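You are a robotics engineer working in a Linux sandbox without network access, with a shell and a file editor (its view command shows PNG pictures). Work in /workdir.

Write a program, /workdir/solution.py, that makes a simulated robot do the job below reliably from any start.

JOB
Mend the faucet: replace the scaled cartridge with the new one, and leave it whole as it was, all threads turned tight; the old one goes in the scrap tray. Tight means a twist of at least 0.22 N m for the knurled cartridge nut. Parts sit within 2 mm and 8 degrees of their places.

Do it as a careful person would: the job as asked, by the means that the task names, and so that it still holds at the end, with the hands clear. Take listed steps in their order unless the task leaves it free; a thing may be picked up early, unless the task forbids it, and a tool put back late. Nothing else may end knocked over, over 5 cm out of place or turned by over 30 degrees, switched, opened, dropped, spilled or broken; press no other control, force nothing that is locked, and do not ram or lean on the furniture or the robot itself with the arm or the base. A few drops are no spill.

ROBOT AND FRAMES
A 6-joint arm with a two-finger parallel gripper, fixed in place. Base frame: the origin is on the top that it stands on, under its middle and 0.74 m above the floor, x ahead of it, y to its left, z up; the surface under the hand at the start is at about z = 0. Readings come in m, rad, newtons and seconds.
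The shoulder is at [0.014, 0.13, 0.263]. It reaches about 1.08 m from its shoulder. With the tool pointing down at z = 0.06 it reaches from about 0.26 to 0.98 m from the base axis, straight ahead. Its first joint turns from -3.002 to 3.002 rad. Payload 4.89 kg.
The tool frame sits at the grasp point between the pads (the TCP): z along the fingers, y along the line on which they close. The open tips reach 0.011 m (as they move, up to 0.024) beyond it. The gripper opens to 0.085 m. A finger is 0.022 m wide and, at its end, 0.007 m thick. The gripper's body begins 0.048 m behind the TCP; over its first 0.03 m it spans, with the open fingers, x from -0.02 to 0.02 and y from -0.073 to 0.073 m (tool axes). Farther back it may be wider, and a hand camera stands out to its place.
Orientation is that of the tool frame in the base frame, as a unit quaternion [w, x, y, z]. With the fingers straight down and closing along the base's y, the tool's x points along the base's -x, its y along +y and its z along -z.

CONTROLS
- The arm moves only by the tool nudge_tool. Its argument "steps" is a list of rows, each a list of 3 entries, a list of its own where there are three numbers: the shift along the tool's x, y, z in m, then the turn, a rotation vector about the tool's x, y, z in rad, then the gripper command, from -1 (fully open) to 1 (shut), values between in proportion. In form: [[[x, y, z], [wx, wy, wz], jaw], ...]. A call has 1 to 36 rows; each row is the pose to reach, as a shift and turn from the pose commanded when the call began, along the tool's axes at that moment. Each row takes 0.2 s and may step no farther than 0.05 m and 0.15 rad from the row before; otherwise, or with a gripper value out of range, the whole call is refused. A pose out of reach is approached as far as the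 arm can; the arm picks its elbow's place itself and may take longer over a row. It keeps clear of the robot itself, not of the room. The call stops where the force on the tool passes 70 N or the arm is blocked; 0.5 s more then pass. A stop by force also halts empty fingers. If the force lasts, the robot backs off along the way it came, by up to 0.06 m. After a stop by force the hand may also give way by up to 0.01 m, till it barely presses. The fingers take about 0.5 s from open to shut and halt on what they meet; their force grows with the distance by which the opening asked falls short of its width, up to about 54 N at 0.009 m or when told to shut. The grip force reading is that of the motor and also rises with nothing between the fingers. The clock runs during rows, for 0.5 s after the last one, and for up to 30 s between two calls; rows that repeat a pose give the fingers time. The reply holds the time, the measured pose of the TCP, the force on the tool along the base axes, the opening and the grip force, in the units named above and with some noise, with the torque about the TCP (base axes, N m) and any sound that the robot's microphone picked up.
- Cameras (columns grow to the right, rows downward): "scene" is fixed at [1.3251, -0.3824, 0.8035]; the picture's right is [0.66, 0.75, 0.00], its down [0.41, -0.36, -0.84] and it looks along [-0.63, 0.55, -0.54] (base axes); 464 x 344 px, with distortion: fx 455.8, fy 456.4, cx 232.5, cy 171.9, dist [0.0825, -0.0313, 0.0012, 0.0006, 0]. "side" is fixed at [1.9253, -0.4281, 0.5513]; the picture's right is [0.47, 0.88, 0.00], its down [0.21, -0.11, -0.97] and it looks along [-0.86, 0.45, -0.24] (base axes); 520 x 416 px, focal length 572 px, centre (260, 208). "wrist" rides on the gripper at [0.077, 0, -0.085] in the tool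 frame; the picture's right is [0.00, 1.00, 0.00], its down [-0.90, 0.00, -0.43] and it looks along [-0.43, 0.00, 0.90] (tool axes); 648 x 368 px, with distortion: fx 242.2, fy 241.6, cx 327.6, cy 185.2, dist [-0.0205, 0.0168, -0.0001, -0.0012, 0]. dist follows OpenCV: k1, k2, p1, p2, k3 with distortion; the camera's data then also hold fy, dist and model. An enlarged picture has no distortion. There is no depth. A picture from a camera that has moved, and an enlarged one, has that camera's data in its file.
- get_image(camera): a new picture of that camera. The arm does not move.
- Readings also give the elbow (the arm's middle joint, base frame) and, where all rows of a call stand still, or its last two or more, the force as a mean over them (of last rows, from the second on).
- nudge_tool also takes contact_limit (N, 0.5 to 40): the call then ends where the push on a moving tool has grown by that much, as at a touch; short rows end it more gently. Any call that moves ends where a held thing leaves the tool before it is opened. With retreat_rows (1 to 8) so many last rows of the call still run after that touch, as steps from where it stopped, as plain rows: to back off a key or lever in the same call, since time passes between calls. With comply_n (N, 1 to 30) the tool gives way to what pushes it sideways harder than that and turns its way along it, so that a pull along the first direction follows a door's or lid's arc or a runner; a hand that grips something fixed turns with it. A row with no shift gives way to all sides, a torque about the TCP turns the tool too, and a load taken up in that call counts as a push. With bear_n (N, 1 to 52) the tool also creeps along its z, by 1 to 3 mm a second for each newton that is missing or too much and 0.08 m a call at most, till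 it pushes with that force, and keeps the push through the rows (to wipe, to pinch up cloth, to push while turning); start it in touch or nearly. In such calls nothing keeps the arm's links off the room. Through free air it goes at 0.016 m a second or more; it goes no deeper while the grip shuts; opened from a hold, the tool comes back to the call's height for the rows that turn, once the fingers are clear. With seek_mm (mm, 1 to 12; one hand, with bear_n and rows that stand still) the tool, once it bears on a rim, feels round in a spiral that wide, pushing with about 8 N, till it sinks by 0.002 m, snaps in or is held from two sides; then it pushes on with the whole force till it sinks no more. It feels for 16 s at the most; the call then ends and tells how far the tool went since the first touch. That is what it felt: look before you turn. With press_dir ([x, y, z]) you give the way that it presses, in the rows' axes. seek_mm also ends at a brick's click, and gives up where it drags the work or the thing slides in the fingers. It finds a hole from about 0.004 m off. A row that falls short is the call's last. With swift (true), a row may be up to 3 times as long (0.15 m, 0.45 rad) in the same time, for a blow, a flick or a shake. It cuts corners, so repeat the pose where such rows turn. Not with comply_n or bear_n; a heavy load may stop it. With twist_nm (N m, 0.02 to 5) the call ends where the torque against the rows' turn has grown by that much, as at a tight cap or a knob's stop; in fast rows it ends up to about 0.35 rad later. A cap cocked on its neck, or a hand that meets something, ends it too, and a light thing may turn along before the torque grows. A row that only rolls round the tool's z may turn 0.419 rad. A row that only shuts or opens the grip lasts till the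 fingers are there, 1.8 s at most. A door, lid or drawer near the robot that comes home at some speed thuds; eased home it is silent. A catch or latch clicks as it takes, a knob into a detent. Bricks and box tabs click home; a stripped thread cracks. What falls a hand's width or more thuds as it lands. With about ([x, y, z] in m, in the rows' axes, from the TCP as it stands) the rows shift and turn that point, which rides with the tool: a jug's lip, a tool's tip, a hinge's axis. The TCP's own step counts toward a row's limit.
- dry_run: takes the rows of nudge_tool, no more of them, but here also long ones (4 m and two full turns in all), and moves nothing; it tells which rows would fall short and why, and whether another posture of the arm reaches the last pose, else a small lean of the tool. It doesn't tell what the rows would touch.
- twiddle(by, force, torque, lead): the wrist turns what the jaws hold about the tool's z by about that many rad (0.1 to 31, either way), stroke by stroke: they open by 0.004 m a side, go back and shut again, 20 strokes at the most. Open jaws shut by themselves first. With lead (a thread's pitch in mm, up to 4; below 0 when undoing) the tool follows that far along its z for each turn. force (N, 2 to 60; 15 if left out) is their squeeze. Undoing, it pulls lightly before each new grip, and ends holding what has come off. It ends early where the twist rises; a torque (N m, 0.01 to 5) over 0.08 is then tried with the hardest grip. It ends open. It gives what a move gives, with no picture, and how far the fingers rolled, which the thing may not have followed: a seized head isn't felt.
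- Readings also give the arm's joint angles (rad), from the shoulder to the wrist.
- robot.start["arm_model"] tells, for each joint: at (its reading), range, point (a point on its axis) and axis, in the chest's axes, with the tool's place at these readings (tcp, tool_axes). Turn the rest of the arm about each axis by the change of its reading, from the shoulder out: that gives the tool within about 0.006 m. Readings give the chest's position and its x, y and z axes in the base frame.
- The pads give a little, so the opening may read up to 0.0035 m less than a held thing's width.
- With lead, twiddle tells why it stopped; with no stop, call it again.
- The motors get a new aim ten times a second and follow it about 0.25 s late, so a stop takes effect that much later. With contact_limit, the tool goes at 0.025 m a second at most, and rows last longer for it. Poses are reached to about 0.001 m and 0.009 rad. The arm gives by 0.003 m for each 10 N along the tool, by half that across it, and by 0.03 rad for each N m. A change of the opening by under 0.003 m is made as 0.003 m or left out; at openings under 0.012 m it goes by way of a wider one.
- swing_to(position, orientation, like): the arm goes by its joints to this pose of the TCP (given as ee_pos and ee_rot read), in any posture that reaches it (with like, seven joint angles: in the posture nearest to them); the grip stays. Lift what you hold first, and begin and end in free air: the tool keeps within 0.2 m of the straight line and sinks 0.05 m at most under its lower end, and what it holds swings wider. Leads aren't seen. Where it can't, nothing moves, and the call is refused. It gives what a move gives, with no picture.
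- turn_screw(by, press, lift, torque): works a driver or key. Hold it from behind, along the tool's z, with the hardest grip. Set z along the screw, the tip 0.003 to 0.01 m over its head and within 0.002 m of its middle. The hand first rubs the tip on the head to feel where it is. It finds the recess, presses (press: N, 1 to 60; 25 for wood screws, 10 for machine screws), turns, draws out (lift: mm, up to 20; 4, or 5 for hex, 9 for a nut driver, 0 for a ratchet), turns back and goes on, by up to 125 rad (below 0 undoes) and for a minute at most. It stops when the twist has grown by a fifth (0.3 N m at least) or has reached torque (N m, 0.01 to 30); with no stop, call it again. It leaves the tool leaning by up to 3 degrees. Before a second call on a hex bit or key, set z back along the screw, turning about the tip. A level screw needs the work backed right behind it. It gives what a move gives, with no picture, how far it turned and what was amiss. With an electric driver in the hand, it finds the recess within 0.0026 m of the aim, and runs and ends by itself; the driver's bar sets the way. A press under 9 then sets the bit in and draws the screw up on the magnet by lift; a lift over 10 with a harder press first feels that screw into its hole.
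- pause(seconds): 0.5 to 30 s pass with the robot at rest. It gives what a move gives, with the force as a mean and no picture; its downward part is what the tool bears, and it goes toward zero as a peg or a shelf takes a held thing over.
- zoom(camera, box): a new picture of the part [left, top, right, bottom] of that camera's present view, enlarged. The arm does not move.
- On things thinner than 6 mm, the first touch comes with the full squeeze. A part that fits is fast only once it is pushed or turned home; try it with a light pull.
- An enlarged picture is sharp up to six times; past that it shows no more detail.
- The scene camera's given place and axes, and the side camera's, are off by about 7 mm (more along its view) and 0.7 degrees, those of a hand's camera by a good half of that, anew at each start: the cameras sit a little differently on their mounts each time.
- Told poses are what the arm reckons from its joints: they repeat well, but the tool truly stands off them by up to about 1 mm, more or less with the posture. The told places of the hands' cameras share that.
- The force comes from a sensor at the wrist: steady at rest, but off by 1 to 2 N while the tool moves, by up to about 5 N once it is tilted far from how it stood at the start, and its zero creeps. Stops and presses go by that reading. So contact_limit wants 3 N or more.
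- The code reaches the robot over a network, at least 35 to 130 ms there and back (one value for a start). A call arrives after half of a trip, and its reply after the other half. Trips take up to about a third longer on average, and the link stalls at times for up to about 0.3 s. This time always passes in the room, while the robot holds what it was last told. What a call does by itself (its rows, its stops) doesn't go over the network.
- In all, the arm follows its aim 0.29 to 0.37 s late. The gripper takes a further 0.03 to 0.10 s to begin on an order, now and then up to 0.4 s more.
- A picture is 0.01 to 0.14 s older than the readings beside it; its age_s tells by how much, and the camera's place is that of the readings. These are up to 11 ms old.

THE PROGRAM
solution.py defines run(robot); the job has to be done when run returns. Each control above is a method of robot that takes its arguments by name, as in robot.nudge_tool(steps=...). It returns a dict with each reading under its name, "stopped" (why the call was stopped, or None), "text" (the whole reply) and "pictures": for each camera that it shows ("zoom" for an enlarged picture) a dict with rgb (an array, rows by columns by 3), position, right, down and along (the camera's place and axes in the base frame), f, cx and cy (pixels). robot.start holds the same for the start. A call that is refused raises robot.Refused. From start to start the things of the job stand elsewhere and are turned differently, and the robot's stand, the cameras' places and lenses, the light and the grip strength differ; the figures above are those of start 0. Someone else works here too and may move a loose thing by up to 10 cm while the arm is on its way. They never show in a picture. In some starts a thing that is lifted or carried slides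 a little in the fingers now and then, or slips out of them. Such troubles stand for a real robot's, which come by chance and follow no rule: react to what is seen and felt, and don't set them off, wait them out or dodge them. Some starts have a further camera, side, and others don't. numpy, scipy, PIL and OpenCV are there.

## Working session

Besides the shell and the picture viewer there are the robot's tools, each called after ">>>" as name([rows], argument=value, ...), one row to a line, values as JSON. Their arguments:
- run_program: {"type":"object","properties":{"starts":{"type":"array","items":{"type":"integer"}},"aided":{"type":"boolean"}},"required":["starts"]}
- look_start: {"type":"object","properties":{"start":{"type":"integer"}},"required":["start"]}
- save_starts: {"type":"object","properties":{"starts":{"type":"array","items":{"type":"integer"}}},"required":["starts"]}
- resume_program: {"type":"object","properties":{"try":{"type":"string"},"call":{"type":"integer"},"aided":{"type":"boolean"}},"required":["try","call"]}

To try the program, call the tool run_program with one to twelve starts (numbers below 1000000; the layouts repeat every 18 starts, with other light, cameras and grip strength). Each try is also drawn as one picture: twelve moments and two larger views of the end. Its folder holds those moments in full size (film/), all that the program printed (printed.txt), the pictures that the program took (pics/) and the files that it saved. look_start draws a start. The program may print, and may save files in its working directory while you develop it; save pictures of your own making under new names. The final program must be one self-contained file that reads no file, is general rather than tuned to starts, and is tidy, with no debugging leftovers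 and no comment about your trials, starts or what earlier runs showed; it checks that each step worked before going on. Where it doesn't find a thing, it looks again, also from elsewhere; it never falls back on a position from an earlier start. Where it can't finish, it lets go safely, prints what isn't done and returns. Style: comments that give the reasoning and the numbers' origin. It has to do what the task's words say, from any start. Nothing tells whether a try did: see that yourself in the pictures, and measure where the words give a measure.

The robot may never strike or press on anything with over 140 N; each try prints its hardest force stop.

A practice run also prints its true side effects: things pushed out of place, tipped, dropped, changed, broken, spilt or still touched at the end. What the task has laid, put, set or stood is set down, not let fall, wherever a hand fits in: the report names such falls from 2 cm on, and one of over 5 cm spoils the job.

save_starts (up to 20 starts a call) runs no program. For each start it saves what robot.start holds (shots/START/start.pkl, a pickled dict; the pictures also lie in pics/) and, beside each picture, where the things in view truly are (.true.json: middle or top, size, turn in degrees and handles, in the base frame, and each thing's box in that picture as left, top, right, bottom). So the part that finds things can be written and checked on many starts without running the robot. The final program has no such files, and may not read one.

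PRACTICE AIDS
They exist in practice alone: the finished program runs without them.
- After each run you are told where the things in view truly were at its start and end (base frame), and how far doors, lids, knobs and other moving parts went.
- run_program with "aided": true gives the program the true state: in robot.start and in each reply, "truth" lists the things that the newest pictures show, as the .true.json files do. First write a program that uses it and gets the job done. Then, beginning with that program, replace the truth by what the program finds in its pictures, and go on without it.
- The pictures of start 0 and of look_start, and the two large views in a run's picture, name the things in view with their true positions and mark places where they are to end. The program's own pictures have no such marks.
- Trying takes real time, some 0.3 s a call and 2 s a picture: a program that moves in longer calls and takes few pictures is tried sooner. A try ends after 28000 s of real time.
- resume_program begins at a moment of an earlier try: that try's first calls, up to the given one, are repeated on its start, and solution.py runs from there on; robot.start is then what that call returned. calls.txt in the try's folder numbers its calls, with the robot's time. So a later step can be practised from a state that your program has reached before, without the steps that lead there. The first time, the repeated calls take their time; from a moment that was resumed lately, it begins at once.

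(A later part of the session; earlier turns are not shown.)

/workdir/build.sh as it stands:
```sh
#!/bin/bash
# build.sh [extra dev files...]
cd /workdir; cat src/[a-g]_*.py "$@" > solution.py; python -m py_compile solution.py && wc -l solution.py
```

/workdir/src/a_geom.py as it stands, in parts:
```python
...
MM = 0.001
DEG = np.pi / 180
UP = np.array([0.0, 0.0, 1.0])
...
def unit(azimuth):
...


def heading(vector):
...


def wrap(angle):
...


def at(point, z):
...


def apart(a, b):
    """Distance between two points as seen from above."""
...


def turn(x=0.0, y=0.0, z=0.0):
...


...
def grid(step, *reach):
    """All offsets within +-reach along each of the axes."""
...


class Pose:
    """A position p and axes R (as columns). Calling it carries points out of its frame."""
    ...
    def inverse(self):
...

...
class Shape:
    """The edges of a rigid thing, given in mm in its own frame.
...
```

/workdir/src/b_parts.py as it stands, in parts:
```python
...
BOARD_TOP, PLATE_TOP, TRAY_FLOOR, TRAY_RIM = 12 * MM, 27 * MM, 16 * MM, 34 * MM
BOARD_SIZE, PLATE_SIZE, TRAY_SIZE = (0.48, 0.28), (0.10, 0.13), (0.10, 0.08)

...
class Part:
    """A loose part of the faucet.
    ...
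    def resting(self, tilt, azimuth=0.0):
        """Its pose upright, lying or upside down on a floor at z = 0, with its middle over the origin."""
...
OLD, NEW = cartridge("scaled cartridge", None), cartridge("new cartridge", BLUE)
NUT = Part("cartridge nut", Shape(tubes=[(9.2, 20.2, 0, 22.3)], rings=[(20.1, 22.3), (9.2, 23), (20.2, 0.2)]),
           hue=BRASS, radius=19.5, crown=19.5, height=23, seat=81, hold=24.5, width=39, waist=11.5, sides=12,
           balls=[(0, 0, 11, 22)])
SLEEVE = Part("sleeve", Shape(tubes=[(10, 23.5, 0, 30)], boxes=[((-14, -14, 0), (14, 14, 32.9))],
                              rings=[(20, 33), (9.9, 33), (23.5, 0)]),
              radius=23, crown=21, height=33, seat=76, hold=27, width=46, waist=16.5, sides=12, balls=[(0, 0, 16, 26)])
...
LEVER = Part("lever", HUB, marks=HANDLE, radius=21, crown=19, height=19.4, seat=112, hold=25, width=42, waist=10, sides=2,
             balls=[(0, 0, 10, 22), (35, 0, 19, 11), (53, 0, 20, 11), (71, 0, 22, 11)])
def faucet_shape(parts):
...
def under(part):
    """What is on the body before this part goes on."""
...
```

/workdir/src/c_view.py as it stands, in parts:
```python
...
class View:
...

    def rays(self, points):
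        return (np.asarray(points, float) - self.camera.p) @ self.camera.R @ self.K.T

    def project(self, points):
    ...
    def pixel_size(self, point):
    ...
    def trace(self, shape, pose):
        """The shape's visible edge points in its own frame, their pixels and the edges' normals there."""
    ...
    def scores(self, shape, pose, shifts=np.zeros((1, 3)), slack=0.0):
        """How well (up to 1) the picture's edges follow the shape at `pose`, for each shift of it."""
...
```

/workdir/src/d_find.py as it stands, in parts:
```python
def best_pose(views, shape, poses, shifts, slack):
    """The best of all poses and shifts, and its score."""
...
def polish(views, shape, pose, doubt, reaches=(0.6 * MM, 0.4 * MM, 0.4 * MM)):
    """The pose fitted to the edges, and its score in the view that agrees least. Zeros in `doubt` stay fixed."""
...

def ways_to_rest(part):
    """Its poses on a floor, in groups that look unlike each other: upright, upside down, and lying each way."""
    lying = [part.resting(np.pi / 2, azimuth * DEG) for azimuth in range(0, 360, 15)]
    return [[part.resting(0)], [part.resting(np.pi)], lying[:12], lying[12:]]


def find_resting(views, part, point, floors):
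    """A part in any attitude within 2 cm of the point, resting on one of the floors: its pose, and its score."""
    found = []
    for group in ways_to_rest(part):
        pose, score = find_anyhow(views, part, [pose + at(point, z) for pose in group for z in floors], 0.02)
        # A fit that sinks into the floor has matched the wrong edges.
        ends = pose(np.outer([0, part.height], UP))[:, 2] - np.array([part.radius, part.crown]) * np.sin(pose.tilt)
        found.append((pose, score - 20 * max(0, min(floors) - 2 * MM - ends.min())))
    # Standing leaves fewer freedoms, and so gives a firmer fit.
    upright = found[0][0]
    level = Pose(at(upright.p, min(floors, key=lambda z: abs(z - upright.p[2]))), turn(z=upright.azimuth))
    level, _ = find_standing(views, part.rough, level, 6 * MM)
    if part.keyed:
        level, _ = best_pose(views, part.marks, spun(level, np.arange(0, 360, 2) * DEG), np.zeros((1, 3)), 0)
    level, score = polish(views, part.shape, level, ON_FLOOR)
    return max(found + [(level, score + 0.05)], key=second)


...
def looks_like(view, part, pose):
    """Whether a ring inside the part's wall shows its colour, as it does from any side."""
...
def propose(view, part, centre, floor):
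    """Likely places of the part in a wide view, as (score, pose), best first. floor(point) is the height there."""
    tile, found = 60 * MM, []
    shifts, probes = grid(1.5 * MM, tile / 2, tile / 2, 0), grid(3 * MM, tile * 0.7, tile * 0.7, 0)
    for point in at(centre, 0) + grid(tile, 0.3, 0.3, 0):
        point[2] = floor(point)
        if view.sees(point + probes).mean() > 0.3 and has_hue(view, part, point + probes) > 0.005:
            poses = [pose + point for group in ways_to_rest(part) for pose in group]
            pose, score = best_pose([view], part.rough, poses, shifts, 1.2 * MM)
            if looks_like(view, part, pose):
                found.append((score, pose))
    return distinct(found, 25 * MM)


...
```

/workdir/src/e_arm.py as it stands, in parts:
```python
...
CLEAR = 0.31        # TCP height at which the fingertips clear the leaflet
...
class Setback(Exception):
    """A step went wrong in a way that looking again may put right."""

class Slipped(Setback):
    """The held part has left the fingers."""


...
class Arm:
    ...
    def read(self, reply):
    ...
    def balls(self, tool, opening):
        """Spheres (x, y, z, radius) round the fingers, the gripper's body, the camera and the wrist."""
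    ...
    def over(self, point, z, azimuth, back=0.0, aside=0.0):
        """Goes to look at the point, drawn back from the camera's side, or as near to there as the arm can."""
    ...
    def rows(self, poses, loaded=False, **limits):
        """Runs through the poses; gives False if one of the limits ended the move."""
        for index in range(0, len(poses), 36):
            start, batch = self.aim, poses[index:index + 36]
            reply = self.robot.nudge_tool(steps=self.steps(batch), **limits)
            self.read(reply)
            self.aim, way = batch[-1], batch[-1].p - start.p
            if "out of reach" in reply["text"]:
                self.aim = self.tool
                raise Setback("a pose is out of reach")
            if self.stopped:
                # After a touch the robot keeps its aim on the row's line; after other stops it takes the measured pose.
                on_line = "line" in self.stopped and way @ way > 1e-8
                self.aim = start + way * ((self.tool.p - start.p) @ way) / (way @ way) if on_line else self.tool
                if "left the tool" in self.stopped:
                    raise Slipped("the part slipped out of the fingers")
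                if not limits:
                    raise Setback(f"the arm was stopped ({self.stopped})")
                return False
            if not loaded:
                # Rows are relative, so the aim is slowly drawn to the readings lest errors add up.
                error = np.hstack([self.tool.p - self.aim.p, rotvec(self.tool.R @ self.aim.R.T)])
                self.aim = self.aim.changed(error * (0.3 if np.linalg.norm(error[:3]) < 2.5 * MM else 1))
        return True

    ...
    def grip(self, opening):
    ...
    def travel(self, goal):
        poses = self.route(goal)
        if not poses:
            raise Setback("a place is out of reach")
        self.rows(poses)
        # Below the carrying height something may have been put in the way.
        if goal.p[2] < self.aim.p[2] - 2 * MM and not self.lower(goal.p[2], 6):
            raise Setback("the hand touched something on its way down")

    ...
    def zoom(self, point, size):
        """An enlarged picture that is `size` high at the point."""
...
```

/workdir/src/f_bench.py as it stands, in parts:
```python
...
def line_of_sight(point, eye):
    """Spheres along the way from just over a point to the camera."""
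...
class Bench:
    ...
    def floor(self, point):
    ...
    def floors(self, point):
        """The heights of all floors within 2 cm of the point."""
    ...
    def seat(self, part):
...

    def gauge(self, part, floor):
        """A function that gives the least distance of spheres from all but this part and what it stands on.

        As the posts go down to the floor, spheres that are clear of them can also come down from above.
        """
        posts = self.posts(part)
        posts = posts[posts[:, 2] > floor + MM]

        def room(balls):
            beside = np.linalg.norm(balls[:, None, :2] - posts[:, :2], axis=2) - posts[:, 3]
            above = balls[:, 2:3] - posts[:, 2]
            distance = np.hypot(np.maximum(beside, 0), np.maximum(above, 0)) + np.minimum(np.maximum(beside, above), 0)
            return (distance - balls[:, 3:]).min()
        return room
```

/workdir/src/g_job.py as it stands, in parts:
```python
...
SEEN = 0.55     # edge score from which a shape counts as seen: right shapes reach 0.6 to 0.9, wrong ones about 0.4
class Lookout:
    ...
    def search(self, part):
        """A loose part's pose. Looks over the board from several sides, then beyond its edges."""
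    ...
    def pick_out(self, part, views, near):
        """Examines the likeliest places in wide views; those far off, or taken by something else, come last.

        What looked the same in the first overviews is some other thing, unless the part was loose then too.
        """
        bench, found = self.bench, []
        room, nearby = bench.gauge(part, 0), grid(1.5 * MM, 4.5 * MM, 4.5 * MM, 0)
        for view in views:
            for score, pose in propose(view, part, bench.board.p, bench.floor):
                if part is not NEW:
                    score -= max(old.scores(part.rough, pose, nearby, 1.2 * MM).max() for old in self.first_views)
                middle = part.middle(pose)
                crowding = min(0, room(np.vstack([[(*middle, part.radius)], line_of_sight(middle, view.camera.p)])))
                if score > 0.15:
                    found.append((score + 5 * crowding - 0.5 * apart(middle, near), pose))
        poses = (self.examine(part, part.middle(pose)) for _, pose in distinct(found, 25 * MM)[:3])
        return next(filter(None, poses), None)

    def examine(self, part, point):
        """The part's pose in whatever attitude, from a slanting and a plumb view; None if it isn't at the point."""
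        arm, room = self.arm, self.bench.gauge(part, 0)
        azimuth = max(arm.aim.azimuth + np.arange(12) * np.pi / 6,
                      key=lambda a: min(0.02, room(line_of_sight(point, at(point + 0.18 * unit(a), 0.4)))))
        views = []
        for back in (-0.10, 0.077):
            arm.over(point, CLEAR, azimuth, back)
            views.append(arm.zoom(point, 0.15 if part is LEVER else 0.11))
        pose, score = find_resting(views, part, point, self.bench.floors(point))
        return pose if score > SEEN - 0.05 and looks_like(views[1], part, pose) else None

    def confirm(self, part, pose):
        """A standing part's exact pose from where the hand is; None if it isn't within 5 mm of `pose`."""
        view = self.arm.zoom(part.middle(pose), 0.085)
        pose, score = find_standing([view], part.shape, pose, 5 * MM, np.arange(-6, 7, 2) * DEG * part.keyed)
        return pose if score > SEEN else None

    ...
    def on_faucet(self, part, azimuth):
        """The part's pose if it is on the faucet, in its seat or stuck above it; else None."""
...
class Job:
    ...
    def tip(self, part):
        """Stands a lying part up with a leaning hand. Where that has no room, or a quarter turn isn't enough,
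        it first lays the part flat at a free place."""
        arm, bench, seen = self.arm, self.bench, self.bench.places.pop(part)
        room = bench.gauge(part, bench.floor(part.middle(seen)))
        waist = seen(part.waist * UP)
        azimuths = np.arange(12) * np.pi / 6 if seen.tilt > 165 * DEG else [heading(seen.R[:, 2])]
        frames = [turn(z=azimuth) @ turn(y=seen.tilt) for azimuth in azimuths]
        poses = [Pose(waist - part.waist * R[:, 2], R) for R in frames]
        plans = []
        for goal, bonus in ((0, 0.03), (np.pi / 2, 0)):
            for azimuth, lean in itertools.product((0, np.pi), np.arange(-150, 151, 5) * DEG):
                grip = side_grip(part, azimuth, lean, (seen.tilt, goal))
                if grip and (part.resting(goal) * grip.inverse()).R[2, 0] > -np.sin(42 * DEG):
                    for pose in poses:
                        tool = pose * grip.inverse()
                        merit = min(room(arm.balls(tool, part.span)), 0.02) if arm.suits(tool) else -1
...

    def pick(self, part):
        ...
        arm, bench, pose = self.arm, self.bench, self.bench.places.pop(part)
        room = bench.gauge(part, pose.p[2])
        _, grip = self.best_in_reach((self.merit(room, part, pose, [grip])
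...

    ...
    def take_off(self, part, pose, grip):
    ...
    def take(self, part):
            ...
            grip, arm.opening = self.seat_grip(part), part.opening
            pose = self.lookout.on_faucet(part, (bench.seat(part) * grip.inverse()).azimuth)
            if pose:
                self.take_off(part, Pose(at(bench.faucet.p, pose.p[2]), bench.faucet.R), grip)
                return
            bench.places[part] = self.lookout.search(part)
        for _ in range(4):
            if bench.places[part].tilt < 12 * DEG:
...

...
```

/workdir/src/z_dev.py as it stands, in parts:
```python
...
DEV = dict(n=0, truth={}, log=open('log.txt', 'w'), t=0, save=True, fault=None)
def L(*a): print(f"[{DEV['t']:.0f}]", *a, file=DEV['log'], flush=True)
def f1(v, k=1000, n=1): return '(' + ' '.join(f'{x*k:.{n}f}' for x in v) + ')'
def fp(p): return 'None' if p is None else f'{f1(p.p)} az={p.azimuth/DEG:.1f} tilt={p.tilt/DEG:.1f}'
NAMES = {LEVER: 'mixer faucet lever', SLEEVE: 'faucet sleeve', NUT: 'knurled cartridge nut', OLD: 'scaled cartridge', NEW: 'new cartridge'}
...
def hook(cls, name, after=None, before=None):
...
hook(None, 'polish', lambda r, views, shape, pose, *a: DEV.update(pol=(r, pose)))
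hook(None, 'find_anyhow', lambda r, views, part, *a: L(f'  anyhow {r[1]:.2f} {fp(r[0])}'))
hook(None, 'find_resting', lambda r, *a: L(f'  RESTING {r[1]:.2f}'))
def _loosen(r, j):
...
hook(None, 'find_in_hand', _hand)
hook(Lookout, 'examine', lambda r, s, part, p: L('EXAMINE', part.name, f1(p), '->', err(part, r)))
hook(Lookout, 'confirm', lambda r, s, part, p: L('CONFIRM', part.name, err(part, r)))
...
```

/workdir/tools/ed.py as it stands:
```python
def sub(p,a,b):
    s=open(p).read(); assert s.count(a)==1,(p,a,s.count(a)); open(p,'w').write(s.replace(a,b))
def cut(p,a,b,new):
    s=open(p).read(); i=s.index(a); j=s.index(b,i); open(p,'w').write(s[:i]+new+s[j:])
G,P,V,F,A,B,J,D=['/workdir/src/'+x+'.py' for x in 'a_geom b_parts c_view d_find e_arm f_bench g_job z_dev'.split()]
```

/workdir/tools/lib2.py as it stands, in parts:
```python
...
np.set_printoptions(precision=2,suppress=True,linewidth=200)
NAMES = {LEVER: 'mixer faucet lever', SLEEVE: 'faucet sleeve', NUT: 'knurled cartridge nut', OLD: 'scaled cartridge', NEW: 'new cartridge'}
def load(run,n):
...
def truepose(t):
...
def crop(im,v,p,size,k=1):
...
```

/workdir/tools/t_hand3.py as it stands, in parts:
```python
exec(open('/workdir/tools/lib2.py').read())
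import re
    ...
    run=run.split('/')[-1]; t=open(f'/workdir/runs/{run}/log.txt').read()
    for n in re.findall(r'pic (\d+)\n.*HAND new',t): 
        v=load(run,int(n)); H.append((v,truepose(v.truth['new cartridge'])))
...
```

View /workdir/view/a.png

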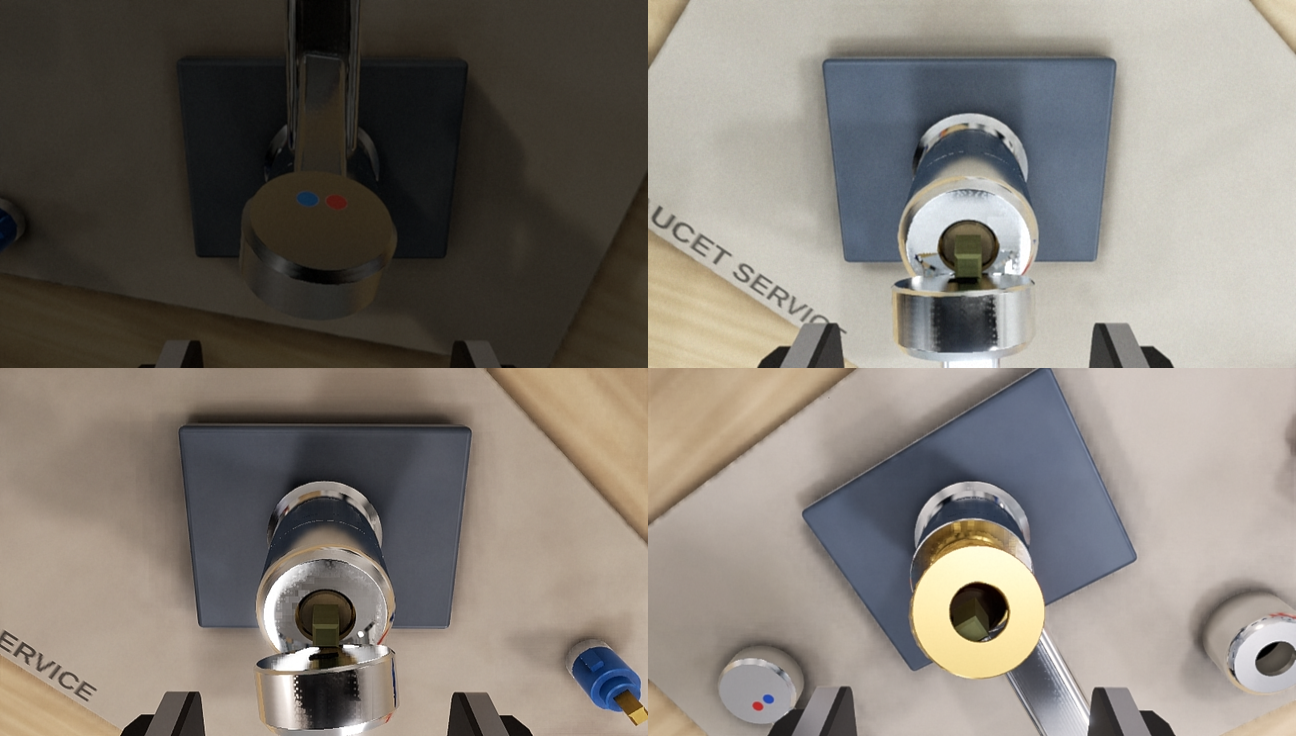

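```bash
cd /workdir && grep -l "left the tool" runs/*/log.txt | while read f; do echo "## $f"; grep -n -B7 "left the tool" $f | grep -E "==|p=" | cut -c1-200 | sed 's/F=([^)]*) T=([^)]*) //; s/q7=[^ ]* //; s/^[0-9]*[-:]//; s/  */ /g' | tail -4 | cut -c1-130; done; grep -h "HAND" runs/02[0-6]*/log.txt | awk '{print}' | grep -oE "HAND [a-z ]+ [0-9.]+ slide \([^)]*\) rot \([^)]*\)" | awk -F'[()]' '{split($2,a," "); if (a[3]>1||a[3]<-1|| a[1]>3 || a[1]<-3) print}'
```

```text
## runs/016_start17/log.txt
[888] p=(365.0 172.1 167.6) az=-122 ln=0 gap=22.4
[889] p=(365.0 172.0 167.3) az=-122 ln=0 gap=22.8
[890] p=(365.4 171.8 166.7) az=-122 ln=0 gap=20.0 heard: snap
[891] p=(364.8 172.2 199.5) az=-122 ln=0 gap=22.0 stopped in row 3: the held thing left the tool; the commanded pose is now the me
## runs/020_start1/log.txt
[510] p=(471.9 240.4 167.9) az=84 ln=0 gap=21.3
[511] p=(472.1 240.5 167.8) az=84 ln=0 gap=21.3
[512] p=(472.1 240.6 167.0) az=85 ln=0 gap=21.3 heard: snap
[513] p=(471.4 239.7 199.7) az=84 ln=0 gap=23.2 heard: pop stopped in row 3: the held thing left the tool; the commanded pose is n
## runs/020_start8/log.txt
[452] p=(397.9 254.7 146.2) az=71 ln=0 gap=22.4
[453] p=(398.1 254.5 146.0) az=71 ln=0 gap=22.7
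[455] p=(397.6 254.4 145.1) az=71 ln=0 gap=19.7 heard: snap
[456] p=(397.2 254.4 199.1) az=71 ln=0 gap=21.9 stopped in row 3: the held thing left the tool; the commanded pose is now the meas
## runs/022_start43/log.txt
[254] p=(595.9 376.0 129.5) az=-1 ln=0 gap=38.7
[258] p=(595.5 375.8 78.9) az=-1 ln=0 gap=38.7
[259] p=(595.4 375.8 79.0) az=-1 ln=0 gap=8.0
[261] p=(485.4 307.7 200.2) az=-26 ln=0 gap=0.0 heard: thud stopped in row 8: the held thing left the tool; the commanded pose is 
## runs/025_start50/log.txt
[89] p=(293.0 -461.9 127.1) az=-9 ln=0 gap=46.0 heard: pop
[89] == park
[92] p=(238.4 -585.1 200.3) az=-60 ln=0 gap=46.0
[98] p=(238.6 -584.5 113.9) az=-60 ln=0 gap=0.0 stopped in row 23: the held thing left the tool; the commanded pose is now the mea
## runs/025_start68/log.txt
[226] p=(378.1 -490.0 129.3) az=-1 ln=0 gap=38.7
[229] p=(378.1 -489.9 79.3) az=-1 ln=0 gap=38.7
[231] p=(378.0 -489.9 79.3) az=-1 ln=0 gap=8.1
[233] p=(333.5 -505.5 200.0) az=10 ln=0 gap=0.0 heard: thud stopped in row 6: the held thing left the tool; the commanded pose is 
## runs/025_start86/log.txt
[173] p=(294.1 -463.0 137.4) az=-92 ln=0 gap=39.1
[173] == park
[177] p=(383.5 -573.8 199.9) az=-90 ln=0 gap=39.1
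[185] p=(382.9 -574.1 61.4) az=-90 ln=0 gap=0.0 stopped in row 35: the held thing left the tool; the commanded pose is now the mea
## runs/026_start37/log.txt
[396] p=(325.7 333.4 57.9) az=90 ln=39 gap=52.8
[398] p=(325.8 333.4 38.0) az=90 ln=39 gap=52.8
[400] p=(325.7 333.4 38.1) az=90 ln=39 gap=38.8
[404] p=(339.3 381.6 199.8) az=132 ln=0 gap=0.0 heard: thud stopped in row 13: the held thing left the tool; the commanded pose is
HAND sleeve 0.81 slide (1.4 0.3 -1.3) rot (0.0 0.4 -0.0)
HAND new cartridge 0.70 slide (-1.7 0.9 5.0) rot (0.1 2.7 0.0)
HAND new cartridge 0.73 slide (0.7 0.4 2.5) rot (0.4 1.0 0.0)
HAND lever 0.82 slide (1.0 0.3 1.1) rot (-0.0 -0.1 -0.2)
HAND sleeve 0.77 slide (0.0 -0.5 -1.3) rot (0.1 -0.2 0.0)
HAND new cartridge 0.78 slide (-1.8 0.4 3.1) rot (0.8 0.4 0.0)
HAND new cartridge 0.78 slide (1.4 0.3 2.5) rot (0.0 0.0 0.0)
HAND new cartridge 0.85 slide (0.2 0.0 -1.6) rot (0.2 0.2 -0.0)
HAND sleeve 0.85 slide (1.5 0.2 -1.2) rot (0.0 -0.1 -0.0)
HAND lever 0.52 slide (0.2 0.6 -1.5) rot (-0.2 -7.8 -0.1)
```

```bash
cd /workdir && grep -A22 DROPPED runs/026_start48/log.txt | cut -c1-330 | sed 's/F=([^)]*) T=([^)]*) //' | tail -19; echo; grep -B8 "pose is out" runs/026_start38/log.txt | head -12 | cut -c1-430| sed 's/F=([^)]*) T=([^)]*) //'; echo;  grep -B4 "place is out" runs/026_start51/log.txt | head -8 | cut -c1-430| sed 's/F=([^)]*) T=([^)]*) //'
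```

```text
[48] == remove lever
[51]     p=(292.7 -511.7 200.5) az=26 ln=0 q7=1.30 gap=56.4
[51]   pic 10
[51]   standing 0.79 moved (0.1 -0.2 0.0) -0.0
[51] ONFAUCET lever 0.20 off seat (0.0 -0.0 2.9) None TRUE None TRUE mid=(318.0 -497.0 119.0) yaw=109.0 tilt=70
[51] == search lever
[54]     p=(337.4 -424.2 361.1) az=14 ln=0 q7=1.64 gap=56.4
[54]   pic 11
[58]     p=(278.9 -438.6 360.2) az=-166 ln=0 q7=-1.63 gap=56.4
[58]   pic 12
[58]   plate 0.77 (295.0 -511.4 12.0) az=27.0 tilt=0.0
[58]   plate 0.77 (291.4 -513.2 12.0) az=27.0 tilt=0.0
[58]   tray 0.96 (328.2 -259.7 34.0) az=105.0 tilt=0.0 [0.326, -0.256, 0.016]
[58]   tray 0.95 (324.3 -260.7 34.0) az=105.0 tilt=0.0 [0.326, -0.256, 0.016]
[58]   propose lever ['0.77(458 -501)', '0.75(479 -585)', '0.64(9 -281)', '0.63(17 -627)', '0.61(185 -380)', '0.60(317 -509)']
[58]   propose lever ['0.85(441 -125)', '0.73(185 -378)', '0.65(306 -528)', '0.63(176 -512)', '0.62(204 -630)', '0.61(186 -557)']
[58]   DRY 25 would fall short: row 12, 13, 14, 15, 16, 17, 18, 19, 20, 21, 22, 23, 24, 25 (row 12: the arm would meet the robot's body; short by 0.015 m and 0.052 rad; another posture of the arm reaches the last pose)
[58]   DRY 25 would fall short: row 12, 13, 14, 15, 16, 17, 18, 19, 20, 21, 22, 23, 24, 25 (row 12: the arm would meet the robot's body; short by 0.005 m and 0.017 rad; another posture of the arm reaches the last pose)
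[58]   DRY 24 would fall short: row 12, 13, 14, 15, 16, 17, 18, 19, 20, 21, 22, 23, 24 (row 12: the arm would meet the robot's body; short by 0.02 m and 0.052 rad; no clear posture reaches the last pose from here; it does with the tool turned by [-0.157, 0.209, 0.0] rad about the base axes)

[77]   anyhow 0.23 (317.0 97.5 28.0) az=118.1 tilt=89.5
[77]   anyhow 0.24 (334.3 108.9 45.7) az=114.5 tilt=90.4
[77]   standing 0.20 moved (3.9 4.4 0.0) -0.0
[77]   RESTING 0.24
[77] EXAMINE lever (308.2 106.3 21.7) -> None TRUE None TRUE mid=(374.0 130.0 118.0) yaw=27.0 tilt=70
[86]     p=(262.9 -108.1 310.5) az=-77 ln=0 q7=-2.90 gap=56.4
[86]   pic 15
[90]     p=(229.5 52.2 310.0) az=-77 ln=0 q7=-2.37 gap=56.4 out of reach, approached as far as the arm can: row 18 (row 18: the arm would meet the robot's body; short by 0.005 m and 0.0 rad)
[90] !! SETBACK in rows a pose is out of reach
--
[267]   anyhow 0.28 (316.8 97.7 28.3) az=119.2 tilt=89.4
[267]   anyhow 0.30 (335.5 106.3 29.1) az=114.7 tilt=90.6

[243]   DRY 28 would fall short: row 4, 5, 6, 7, 8, 9, 10, 11, 12, 13, 14, 15, 16, 17, 18, 19, 20, 21, 22, 23, 24, 25, 26, 27, 28 (row 4: the arm would meet the robot's body; short by 0.007 m and 0.017 rad; no clear posture reaches the last pose from here; it does with the tool turned by [0.035, -0.524, 0.0] rad about the base axes)
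[243]   DRY 27 would fall short: row 4, 5, 6, 7, 8, 9, 10, 11, 12, 13, 14, 15, 16, 17, 18, 19, 20, 21, 22, 23, 24, 25, 26, 27 (row 4: the arm would meet the robot's body; short by 0.006 m and 0.017 rad; no clear posture reaches the last pose from here; it does with the tool turned by [-0.401, 0.332, 0.0] rad about the base axes)
[243]   DRY 26 would fall short: row 5, 6, 7, 8, 9, 10, 11, 12, 13, 14, 15, 16, 17, 18, 19, 20, 21, 22, 23, 24, 25, 26 (row 5: the arm would meet the robot's body; short by 0.014 m and 0.035 rad; no clear posture reaches the last pose from here)
[243]   DRY 26 would fall short: row 5, 6, 7, 8, 9, 10, 11, 12, 13, 14, 15, 16, 17, 18, 19, 20, 21, 22, 23, 24, 25, 26 (row 5: the arm would meet the robot's body; short by 0.014 m and 0.035 rad; no clear posture reaches the last pose from here)
[243] !! SETBACK in travel a place is out of reach
--
[278]   DRY 23 would fall short: row 15, 16, 17, 18, 19, 20, 21, 22, 23 (row 15: the arm would meet the robot's body; short by 0.021 m and 0.052 rad; no clear posture reaches the last pose from here; it does with the tool turned by [0.332, 0.401, 0.0] rad about the base axes)
[278]   DRY 22 would fall short: row 15, 16, 17, 18, 19, 20, 21, 22 (row 15: the arm would meet the robot's body; short by 0.01 m and 0.017 rad; no clear posture reaches the last pose from here; it does with the tool turned by [0.314, 0.419, 0.0] rad about the base axes)
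```

```bash
cd /workdir && awk '/DROPPED cartridge nut/{f=1} /== scrap/{f=0} f' runs/026_start37/log.txt | grep -E "anyhow|EXAMINE|== |PLACE|RESTING|SETBACK|CONFIRM" | cut -c1-190 | sed 's/  */ /g' | head -70
```

```text
[223] !! SETBACK in park dropped on purpose
[223] == recover
[224] == remove cartridge nut
[230] == search cartridge nut
[250] anyhow 0.55 (490.2 309.3 19.6) az=0.9 tilt=14.5
[250] anyhow 0.41 (490.8 304.6 41.6) az=-177.9 tilt=171.0
[250] anyhow 0.25 (490.8 300.3 30.6) az=63.0 tilt=80.4
[250] anyhow 0.28 (500.7 306.4 28.3) az=-90.6 tilt=87.1
[250] RESTING 0.55
[250] EXAMINE cartridge nut (487.6 308.4 38.5) -> (490.2 309.3 19.6) az=0.9 tilt=14.5 mid=(490.5 306.4 30.8) TRUE mid=(491.0 306.0 32.0) yaw=-7.0 tilt=147
[250] == tip cartridge nut
[268] PLACE cartridge nut (330.8 311.4 31.5) az=120.0 tilt=90.0 29
[296] anyhow 0.66 (329.3 311.9 12.8) az=-4.2 tilt=1.0
[296] anyhow 0.78 (329.5 312.3 35.2) az=174.9 tilt=178.6
[296] anyhow 0.32 (327.4 309.0 23.0) az=36.0 tilt=78.6
[296] anyhow 0.34 (335.5 318.4 18.3) az=-146.9 tilt=66.0
[296] RESTING 0.78
[296] EXAMINE cartridge nut (325.1 321.4 31.5) -> (329.5 312.3 35.2) az=174.9 tilt=178.6 mid=(329.4 312.0 23.7) TRUE mid=(329.0 313.0 24.0) yaw=-162.0 tilt=180
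[296] == tip cartridge nut
[314] PLACE cartridge nut (336.5 381.4 31.5) az=180.0 tilt=90.0 23
[341] anyhow 0.26 (322.9 378.3 16.3) az=0.0 tilt=21.3
[341] anyhow 0.19 (325.9 378.9 41.4) az=179.9 tilt=177.3
[341] anyhow 0.64 (313.6 378.9 33.0) az=176.3 tilt=90.6
[341] anyhow 0.59 (336.3 378.9 32.2) az=129.5 tilt=89.2
[341] RESTING 0.64
[341] EXAMINE cartridge nut (325.0 381.4 31.5) -> (313.6 378.9 33.0) az=176.3 tilt=90.6 mid=(325.1 378.8 32.9) TRUE mid=(325.0 379.0 32.0) yaw=-90.0 tilt=90
[341] == tip cartridge nut
[357] PLACE cartridge nut (325.1 321.4 12.0) az=-60.0 tilt=0.0 29
[383] anyhow 0.68 (325.7 321.7 13.0) az=-6.3 tilt=0.7
[383] anyhow 0.84 (325.7 321.3 35.1) az=173.6 tilt=179.2
[383] anyhow 0.31 (321.9 319.3 21.3) az=31.2 tilt=82.0
[383] anyhow 0.37 (328.2 326.4 26.6) az=-147.8 tilt=84.9
[383] RESTING 0.84
[383] EXAMINE cartridge nut (325.1 321.4 23.5) -> (325.7 321.3 35.1) az=173.6 tilt=179.2 mid=(325.7 321.4 23.6) TRUE mid=(325.0 322.0 24.0) yaw=-120.0 tilt=180
[383] == tip cartridge nut
[400] PLACE cartridge nut (336.5 381.4 31.5) az=180.0 tilt=90.0 23
[404] !! SETBACK in rows the part slipped out of the fingers
[404] == recover
[406] == remove cartridge nut
[409] == search cartridge nut
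[429] anyhow 0.27 (314.7 472.9 -2.2) az=0.5 tilt=19.4
[429] anyhow 0.32 (317.8 471.4 24.6) az=-176.6 tilt=162.4
[429] anyhow 0.71 (311.3 454.1 20.1) az=-121.4 tilt=90.7
[429] anyhow 0.59 (318.9 475.3 20.3) az=67.1 tilt=90.6
[429] RESTING 0.71
[429] EXAMINE cartridge nut (319.6 461.4 19.5) -> (311.3 454.1 20.1) az=-121.4 tilt=90.7 mid=(315.1 464.9 20.0) TRUE mid=(315.0 465.0 20.0) yaw=160.0 tilt=90
[429] == tip cartridge nut
[445] PLACE cartridge nut (330.8 311.4 31.5) az=120.0 tilt=90.0 29
[468] anyhow 0.31 (323.1 328.3 20.5) az=3.1 tilt=22.7
[468] anyhow 0.22 (328.0 319.1 43.2) az=179.6 tilt=176.9
[468] anyhow 0.69 (331.8 312.2 32.9) az=-36.2 tilt=90.3
[468] anyhow 0.65 (320.4 331.8 32.3) az=-48.5 tilt=89.7
[468] RESTING 0.69
[468] EXAMINE cartridge nut (325.1 321.4 31.5) -> (331.8 312.2 32.9) az=-36.2 tilt=90.3 mid=(326.0 322.1 32.8) TRUE mid=(326.0 323.0 32.0) yaw=-151.0 tilt=90
[468] == tip cartridge nut
[486] PLACE cartridge nut (325.1 321.4 12.0) az=-30.0 tilt=0.0 28
[514] anyhow 0.88 (326.0 320.0 12.1) az=5.9 tilt=0.8
[514] anyhow 0.77 (325.9 320.6 34.2) az=-174.8 tilt=178.3
[514] anyhow 0.31 (324.6 318.3 22.2) az=53.0 tilt=88.1
[514] anyhow 0.22 (322.1 322.6 26.8) az=-39.4 tilt=59.9
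[514] RESTING 0.93
[514] EXAMINE cartridge nut (325.1 321.4 23.5) -> (326.0 320.3 12.0) az=16.8 tilt=0.0 ERR (0.0 -0.7 -0.5) 113.8 truetilt=0
[514] == pick cartridge nut
[524] CONFIRM cartridge nut (326.3 320.3 12.0) az=16.8 tilt=0.0 ERR (0.3 -0.7 -0.5) 113.8 truetilt=0
[531] == park
[531] PLACE cartridge nut (565.1 361.5 12.0) az=60.0 tilt=0.0 30
[549] CONFIRM cartridge nut (564.8 361.7 12.0) az=60.0 tilt=0.0 ERR (-0.2 -0.3 -0.5) 114.0 truetilt=0
```

```bash
cd /workdir && cat > /tmp/a.py <<'EOF'
exec(open('/workdir/tools/lib2.py').read())
import re
t=open('/workdir/runs/026_start37/log.txt').read(); t=t[t.index('DROPPED cartridge nut'):]
ex=[]
for m in re.finditer('EXAMINE cartridge nut',t):
    ex.append([int(x) for x in re.findall(r'pic (\d+)',t[:m.start()])[-2:]])
print(ex)
ims=[]
for ns in ex[:3]:
    col=[]
    for n in ns:
        v=load('026_start37',n); c=np.array(v.truth['knurled cartridge nut']['centre']); im=v.rgb.astype(np.uint8)
        col.append(cv2.resize(crop(im,v,c,.07),(330,330),interpolation=cv2.INTER_CUBIC))
    ims.append(np.vstack(col))
cv2.imwrite('/workdir/view/a.png',np.hstack(ims)[...,::-1])
v=load('026_start37',ex[1][1]); p=Pose((.3295,.3123,.035),turn(x=np.pi))
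for z in (0,1,20):
  print(z,[(r,round(float(v.scores(Shape(rings=[(r,z)],spacing=1),p,grid(.3*MM,.9*MM,.9*MM,0)).max()),2)) for r in np.arange(8,21.5,.5)])
EOF
python /tmp/a.py | sed 's/np.float64//g; s/[()]//g'
```

```text
[[21, 22], [23, 24], [25, 26], [27, 28], [32, 33], [34, 35], [36, 37]]
0 [8.0, 0.5, 8.5, 0.82, 9.0, 0.9, 9.5, 0.98, 10.0, 0.55, 10.5, 0.39, 11.0, 0.31, 11.5, 0.19, 12.0, 0.07, 12.5, 0.08, 13.0, 0.07, 13.5, 0.07, 14.0, 0.14, 14.5, 0.25, 15.0, 0.37, 15.5, 0.45, 16.0, 0.78, 16.5, 0.81, 17.0, 0.84, 17.5, 0.91, 18.0, 0.98, 18.5, 0.76, 19.0, 0.78, 19.5, 0.88, 20.0, 0.94, 20.5, 0.73, 21.0, 0.52]
1 [8.0, 0.49, 8.5, 0.82, 9.0, 0.91, 9.5, 0.98, 10.0, 0.59, 10.5, 0.39, 11.0, 0.31, 11.5, 0.2, 12.0, 0.07, 12.5, 0.08, 13.0, 0.07, 13.5, 0.07, 14.0, 0.13, 14.5, 0.26, 15.0, 0.36, 15.5, 0.44, 16.0, 0.77, 16.5, 0.82, 17.0, 0.86, 17.5, 0.91, 18.0, 0.98, 18.5, 0.76, 19.0, 0.78, 19.5, 0.83, 20.0, 0.95, 20.5, 0.76, 21.0, 0.52]
20 [8.0, 0.41, 8.5, 0.58, 9.0, 0.83, 9.5, 0.9, 10.0, 0.98, 10.5, 0.65, 11.0, 0.39, 11.5, 0.31, 12.0, 0.17, 12.5, 0.07, 13.0, 0.07, 13.5, 0.08, 14.0, 0.09, 14.5, 0.08, 15.0, 0.17, 15.5, 0.26, 16.0, 0.39, 16.5, 0.6, 17.0, 0.85, 17.5, 0.81, 18.0, 0.84, 18.5, 0.92, 19.0, 0.98, 19.5, 0.75, 20.0, 0.78, 20.5, 0.86, 21.0, 0.96]
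```

View /workdir/view/a.png

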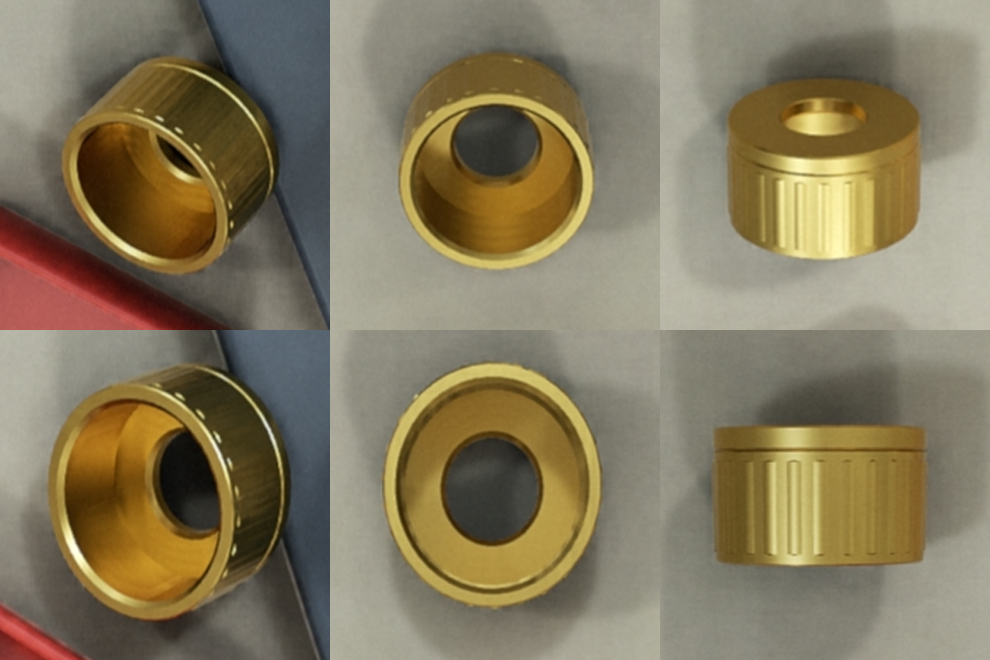

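```bash
cd /workdir && cat > /tmp/a.py <<'EOF'
exec(open('/workdir/tools/lib2.py').read())
import re,os
ims=[]
for f in sorted(glob.glob('/workdir/runs/0[12]*/v*.pkl')):
    r=pickle.load(open(f,'rb'))
    if r['pic'].get('dist') is not None: continue
    for name in ('faucet sleeve','mixer faucet lever'):
        t=r['truth'].get(name)
        if t and t.get('tilt',0)>40:
            run=f.split('/')[-2]; v=load(run,int(f[-7:-4])); c=np.array(t['centre'])+(.02*UP if 'lever' in name else 0)
            u=v.project(c)
            if 60<u[0]<v.rgb.shape[1]-60 and 60<u[1]<v.rgb.shape[0]-60:
                ims.append((run,int(f[-7:-4]),name,t['tilt'],heading(v.camera.p-c)/DEG-(t['yaw']-90),cv2.resize(crop(v.rgb.astype(np.uint8),v,c,.08),(260,260))))
print(len(ims),{(i[0],i[2],i[3]) for i in ims})
sel=[i for i in ims if abs(wrap(i[4]*DEG))>120*DEG or 'sleeve' in i[2]]
seen=set(); out=[]
for i in sel:
    k=(i[0],round(i[4]/15))
    if k not in seen: seen.add(k); out.append(i)
out=out[:8]; print([(i[0],i[1],round(i[4])) for i in out])
out=[i[5] for i in out]+[np.zeros((260,260,3),np.uint8)]*8
cv2.imwrite('/workdir/view/a.png',np.vstack([np.hstack(out[:4]),np.hstack(out[4:8])])[...,::-1])
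EOF
python /tmp/a.py
```

```text
40 {('026_start38', 'mixer faucet lever', 71), ('026_start48', 'mixer faucet lever', 70), ('026_start51', 'mixer faucet lever', 71), ('026_start38', 'mixer faucet lever', 70), ('026_start44', 'mixer faucet lever', 71)}
[('026_start38', 23, 217), ('026_start38', 38, 158), ('026_start44', 24, 132), ('026_start44', 99, 127), ('026_start44', 115, -134), ('026_start51', 14, 231), ('026_start51', 116, 163), ('026_start51', 121, 235)]
```

View /workdir/view/a.png

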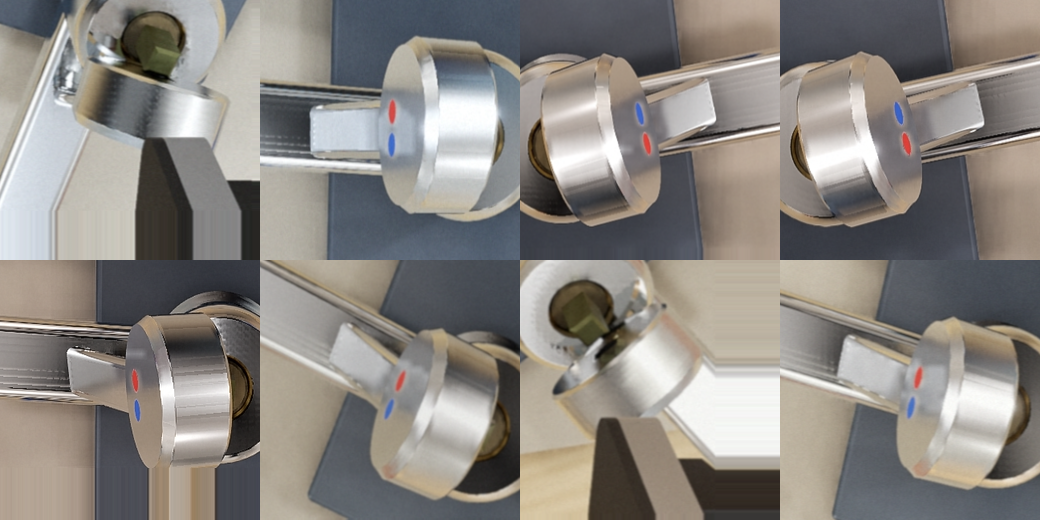

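```bash
cd /workdir && cat > /tmp/e.py <<'EOF'
exec(open('tools/ed.py').read())
sub(P,'''NUT = Part("cartridge nut", Shape(tubes=[(9.2, 20.2, 0, 22.3)], rings=[(20.1, 22.3), (9.2, 23), (20.2, 0.2)]),''',
'''NUT = Part("cartridge nut", Shape(tubes=[(17.7, 20.2, 0, 19), (9.2, 20.2, 19, 22.3)],
                                  rings=[(20.1, 22.3), (9.2, 23), (20.2, 18.5), (20.2, 0.2), (17.7, 0)]),''')
sub(P,'''Shape(tubes=[(10, 23.5, 0, 30)], boxes=[((-14, -14, 0), (14, 14, 32.9))],
                              rings=[(20, 33), (9.9, 33), (23.5, 0)]),''','''Shape(tubes=[(21.5, 23.5, 0, 30), (9.9, 20, 30, 32.9)],
                              rings=[(20, 33), (9.9, 33), (23.5, 0), (21.5, 0)]),''')
sub(V,'''    def rays(self, points):''','''    def ignore(self, shape, pose):
        """Leaves out the pixels along a known thing's edges, lest they be taken for another's."""
        for u, v in self.trace(shape, pose)[1]:
            cv2.circle(self.valid, (round(u), round(v)), round(1.3 * MM / self.pixel_size(pose.p)), 0, -1)

    def rays(self, points):''')
cut(F,'def ways_to_rest','def find_resting','''def ways_to_rest(part, tilts):
    """Its poses on a floor at these tilts, in groups that look unlike each other."""
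    groups = []
    for tilt in tilts:
        step = {0: 360, 90: 15, 180: 360}.get(tilt, 30)
        poses = [part.resting(tilt * DEG, azimuth * DEG) for azimuth in range(0, 360, step)]
        groups += [poses[:12], poses[12:]] if tilt == 90 else [poses]
    return groups


''')
sub(F,'''    for group in ways_to_rest(part):
        pose, score''','''    for group in ways_to_rest(part, (0, 30, 60, 90, 120, 150, 180)):
        pose, score''')
sub(F,"for group in ways_to_rest(part) for pose","for group in ways_to_rest(part, (0, 90, 180)) for pose")
sub(B,'''    def gauge(self, part, floor):''','''    def room_round(self, part, pose):
        """The gauge for gripping a part where it is. One that is perched on the faucet is taken from above it."""
        middle = part.middle(pose)
        return self.gauge(part, FAUCET_TOP if middle[2] > PERCHES[0] else self.floor(middle))

    def gauge(self, part, floor):''')
sub(B,"return (distance - balls[:, 3:]).min()","return (distance - balls[:, 3:]).min(initial=1.0)")
sub(P,'''BOARD_SIZE, PLATE_SIZE''','''FAUCET_TOP, PERCHES = 152 * MM, np.arange(85, 136, 10) * MM     # a part may come to rest on the faucet at such heights
BOARD_SIZE, PLATE_SIZE''')
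cut(J,'    def examine(self','    def confirm(self','''    def examine(self, part, point, floors=None):
        """The part's pose in whatever attitude, from a slanting and a plumb view; None if it isn't at the point."""
        arm, bench, views = self.arm, self.bench, []
        room = bench.gauge(part, point[2])
        azimuth = max(arm.aim.azimuth + np.arange(12) * np.pi / 6,
                      key=lambda a: min(0.02, room(line_of_sight(point, at(point + 0.18 * unit(a), 0.4)))))
        for back in (-0.10, 0.077):
            try:
                arm.over(point, CLEAR, azimuth, back)
            except OutOfReach:
                return None
            views.append(arm.zoom(point, 0.15 if part is LEVER else 0.11))
            views[-1].ignore(faucet_shape(under(part)), bench.faucet)
        pose, score = find_resting(views, part, point, bench.floors(point) if floors is None else floors)
        return pose if score > SEEN - 0.05 and looks_like(views[1], part, pose) else None

''')
sub(J,"room = bench.gauge(part, bench.floor(part.middle(seen)))","room = bench.room_round(part, seen)")
sub(J,"room = bench.gauge(part, pose.p[2])","room = bench.room_round(part, pose)")
sub(J,'''            pose = self.lookout.on_faucet(part, (bench.seat(part) * grip.inverse()).azimuth)
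            if pose:
                self.take_off(part, Pose(at(bench.faucet.p, pose.p[2]), bench.faucet.R), grip)
                return
            bench.places[part] = self.lookout.search(part)
''','''            pose = (self.lookout.on_faucet(part, (bench.seat(part) * grip.inverse()).azimuth)
                    or self.lookout.examine(part, at(bench.faucet.p, PERCHES[-1]), PERCHES))
            if pose and apart(pose.p, bench.faucet.p) < 3 * MM and pose.tilt < 8 * DEG:
                self.take_off(part, Pose(at(bench.faucet.p, pose.p[2]), bench.faucet.R), grip)
                return
            bench.places[part] = pose or self.lookout.search(part)
''')
sub(J,"                if score > 0.15:","                if score > 0.15 and np.hypot(*middle[:2]) > 0.25:")
sub(A,'''class Slipped(Setback):''','''class OutOfReach(Setback):
    """The arm can't get to a pose."""


class Slipped(Setback):''')
sub(A,'raise Setback("a pose is out of reach")','raise OutOfReach("a pose is out of reach")')
sub(A,'raise Setback("a place is out of reach")','raise OutOfReach("a place is out of reach")')
sub(D,"lambda r, s, part, p: L('EXAMINE', part.name, f1(p)","lambda r, s, part, p, *a: L('EXAMINE', 'PERCH' if a else '', part.name, f1(p)")
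sub(D,"hook(None, 'find_anyhow', lambda r, views, part, *a: L(f'  anyhow {r[1]:.2f} {fp(r[0])}'))","hook(None, 'find_anyhow', lambda r, views, part, *a: DEV.setdefault('any', []).append(f'{r[1]:.2f}@{r[0].tilt/DEG:.0f}'))")
sub(D,"L(f'  RESTING {r[1]:.2f}')","L(f'  RESTING {r[1]:.2f}', *DEV.pop('any'))")
EOF
python /tmp/e.py && ./build.sh src/z_dev.py && cat > /tmp/b.py <<'EOF'
exec(open('/workdir/tools/lib2.py').read())
import re
# scores of old and new nut/sleeve shapes on stored zooms
oldN=Shape(tubes=[(9.2, 20.2, 0, 22.3)], rings=[(20.1, 22.3), (9.2, 23), (20.2, 0.2)])
oldS=Shape(tubes=[(10, 23.5, 0, 30)], boxes=[((-14, -14, 0), (14, 14, 32.9))],rings=[(20, 33), (9.9, 33), (23.5, 0)])
res={}
for d in sorted(glob.glob('/workdir/runs/022_start*')):
    t=open(d+'/log.txt').read(); run=d.split('/')[-1]
    for part,old in ((NUT,oldN),(SLEEVE,oldS)):
        for m in re.finditer(r'(CONFIRM|ONFAUCET|HAND) '+part.name+r'.*ERR',t):
            n=int(re.findall(r'pic (\d+)',t[:m.start()])[-1]); v=load(run,n); p=truepose(v.truth[NAMES[part]])
            out=[]
            for s in (old,part.shape):
                q,_=best_pose([v],s,[p],grid(.5*MM,2*MM,2*MM,1.5*MM),0); q,sc=polish([v],s,q,(2*MM,2*MM,0,0,0,0)); out+=[sc]
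            res.setdefault((part.name,m[1]),[]).append(out)
for k,r in res.items(): r=np.array(r); print(k,len(r),'mean',r.mean(0),'min',r.min(0))
for ns in [[21, 22], [23, 24], [25, 26], [27, 28], [32, 33], [34, 35], [36, 37]]:
    vs=[load('026_start37',n) for n in ns]; t=vs[0].truth[NAMES[NUT]]; c=np.array(t['centre']); t0=time.time()
    fa=find_anyhow; log=[]
    def find_anyhow(*a): r=fa(*a); log.append(f'{r[1]:.2f}@{r[0].tilt/DEG:.0f}/{heading(r[0].R[:,2])/DEG:.0f}'); return r
    p,s=find_resting(vs,NUT,c+[.005,.004,0],[.012,.027] if ns[0]==21 else [0] if ns[0]==32 else [.012]); find_anyhow=fa
    print(t['tilt'],f'{s:.2f}',round(p.tilt/DEG),*log,f'{time.time()-t0:.1f}s')
EOF
python /tmp/b.py
```

```text
1559 solution.py
('cartridge nut', 'ONFAUCET') 20 mean [0.81 0.73] min [0.77 0.67]
('cartridge nut', 'CONFIRM') 20 mean [0.84 0.78] min [0.79 0.73]
('cartridge nut', 'HAND') 10 mean [0.87 0.84] min [0.79 0.77]
('sleeve', 'ONFAUCET') 20 mean [0.71 0.66] min [0.62 0.59]
('sleeve', 'CONFIRM') 20 mean [0.91 0.89] min [0.84 0.84]
('sleeve', 'HAND') 10 mean [0.83 0.81] min [0.75 0.74]
147 0.84 147 0.57@13/-80 0.54@9/-63 0.30@51/-60 0.17@87/85 0.32@85/-110 0.43@139/163 0.84@147/-99 0.81@148/-100 2.6s
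180 0.74 179 0.58@1/75 0.53@30/-59 0.54@30/-59 0.26@88/100 0.23@84/-154 0.48@151/121 0.51@155/131 0.74@179/-115 2.1s
90 0.72 90 0.23@7/-8 0.27@23/4 0.15@43/-177 0.38@98/0 0.72@90/-180 0.21@142/-74 0.22@155/-175 0.21@151/-176 2.0s
180 0.79 179 0.62@1/-111 0.50@32/122 0.45@29/121 0.26@87/32 0.29@83/-144 0.43@138/-51 0.78@178/21 0.79@179/65 2.0s
90 0.69 90 0.30@16/-87 0.28@30/-31 0.29@51/-31 0.69@90/70 0.37@92/-110 0.30@126/150 0.27@128/149 0.24@164/62 2.1s
90 0.72 91 0.29@21/-69 0.30@22/-67 0.28@48/-61 0.72@91/120 0.51@90/-60 0.13@138/-168 0.20@126/72 0.20@156/-68 2.0s
0 0.84 0 0.81@1/110 0.81@1/-143 0.48@28/-34 0.26@119/148 0.19@90/-125 0.32@128/153 0.34@131/153 0.48@178/-51 1.9s
```

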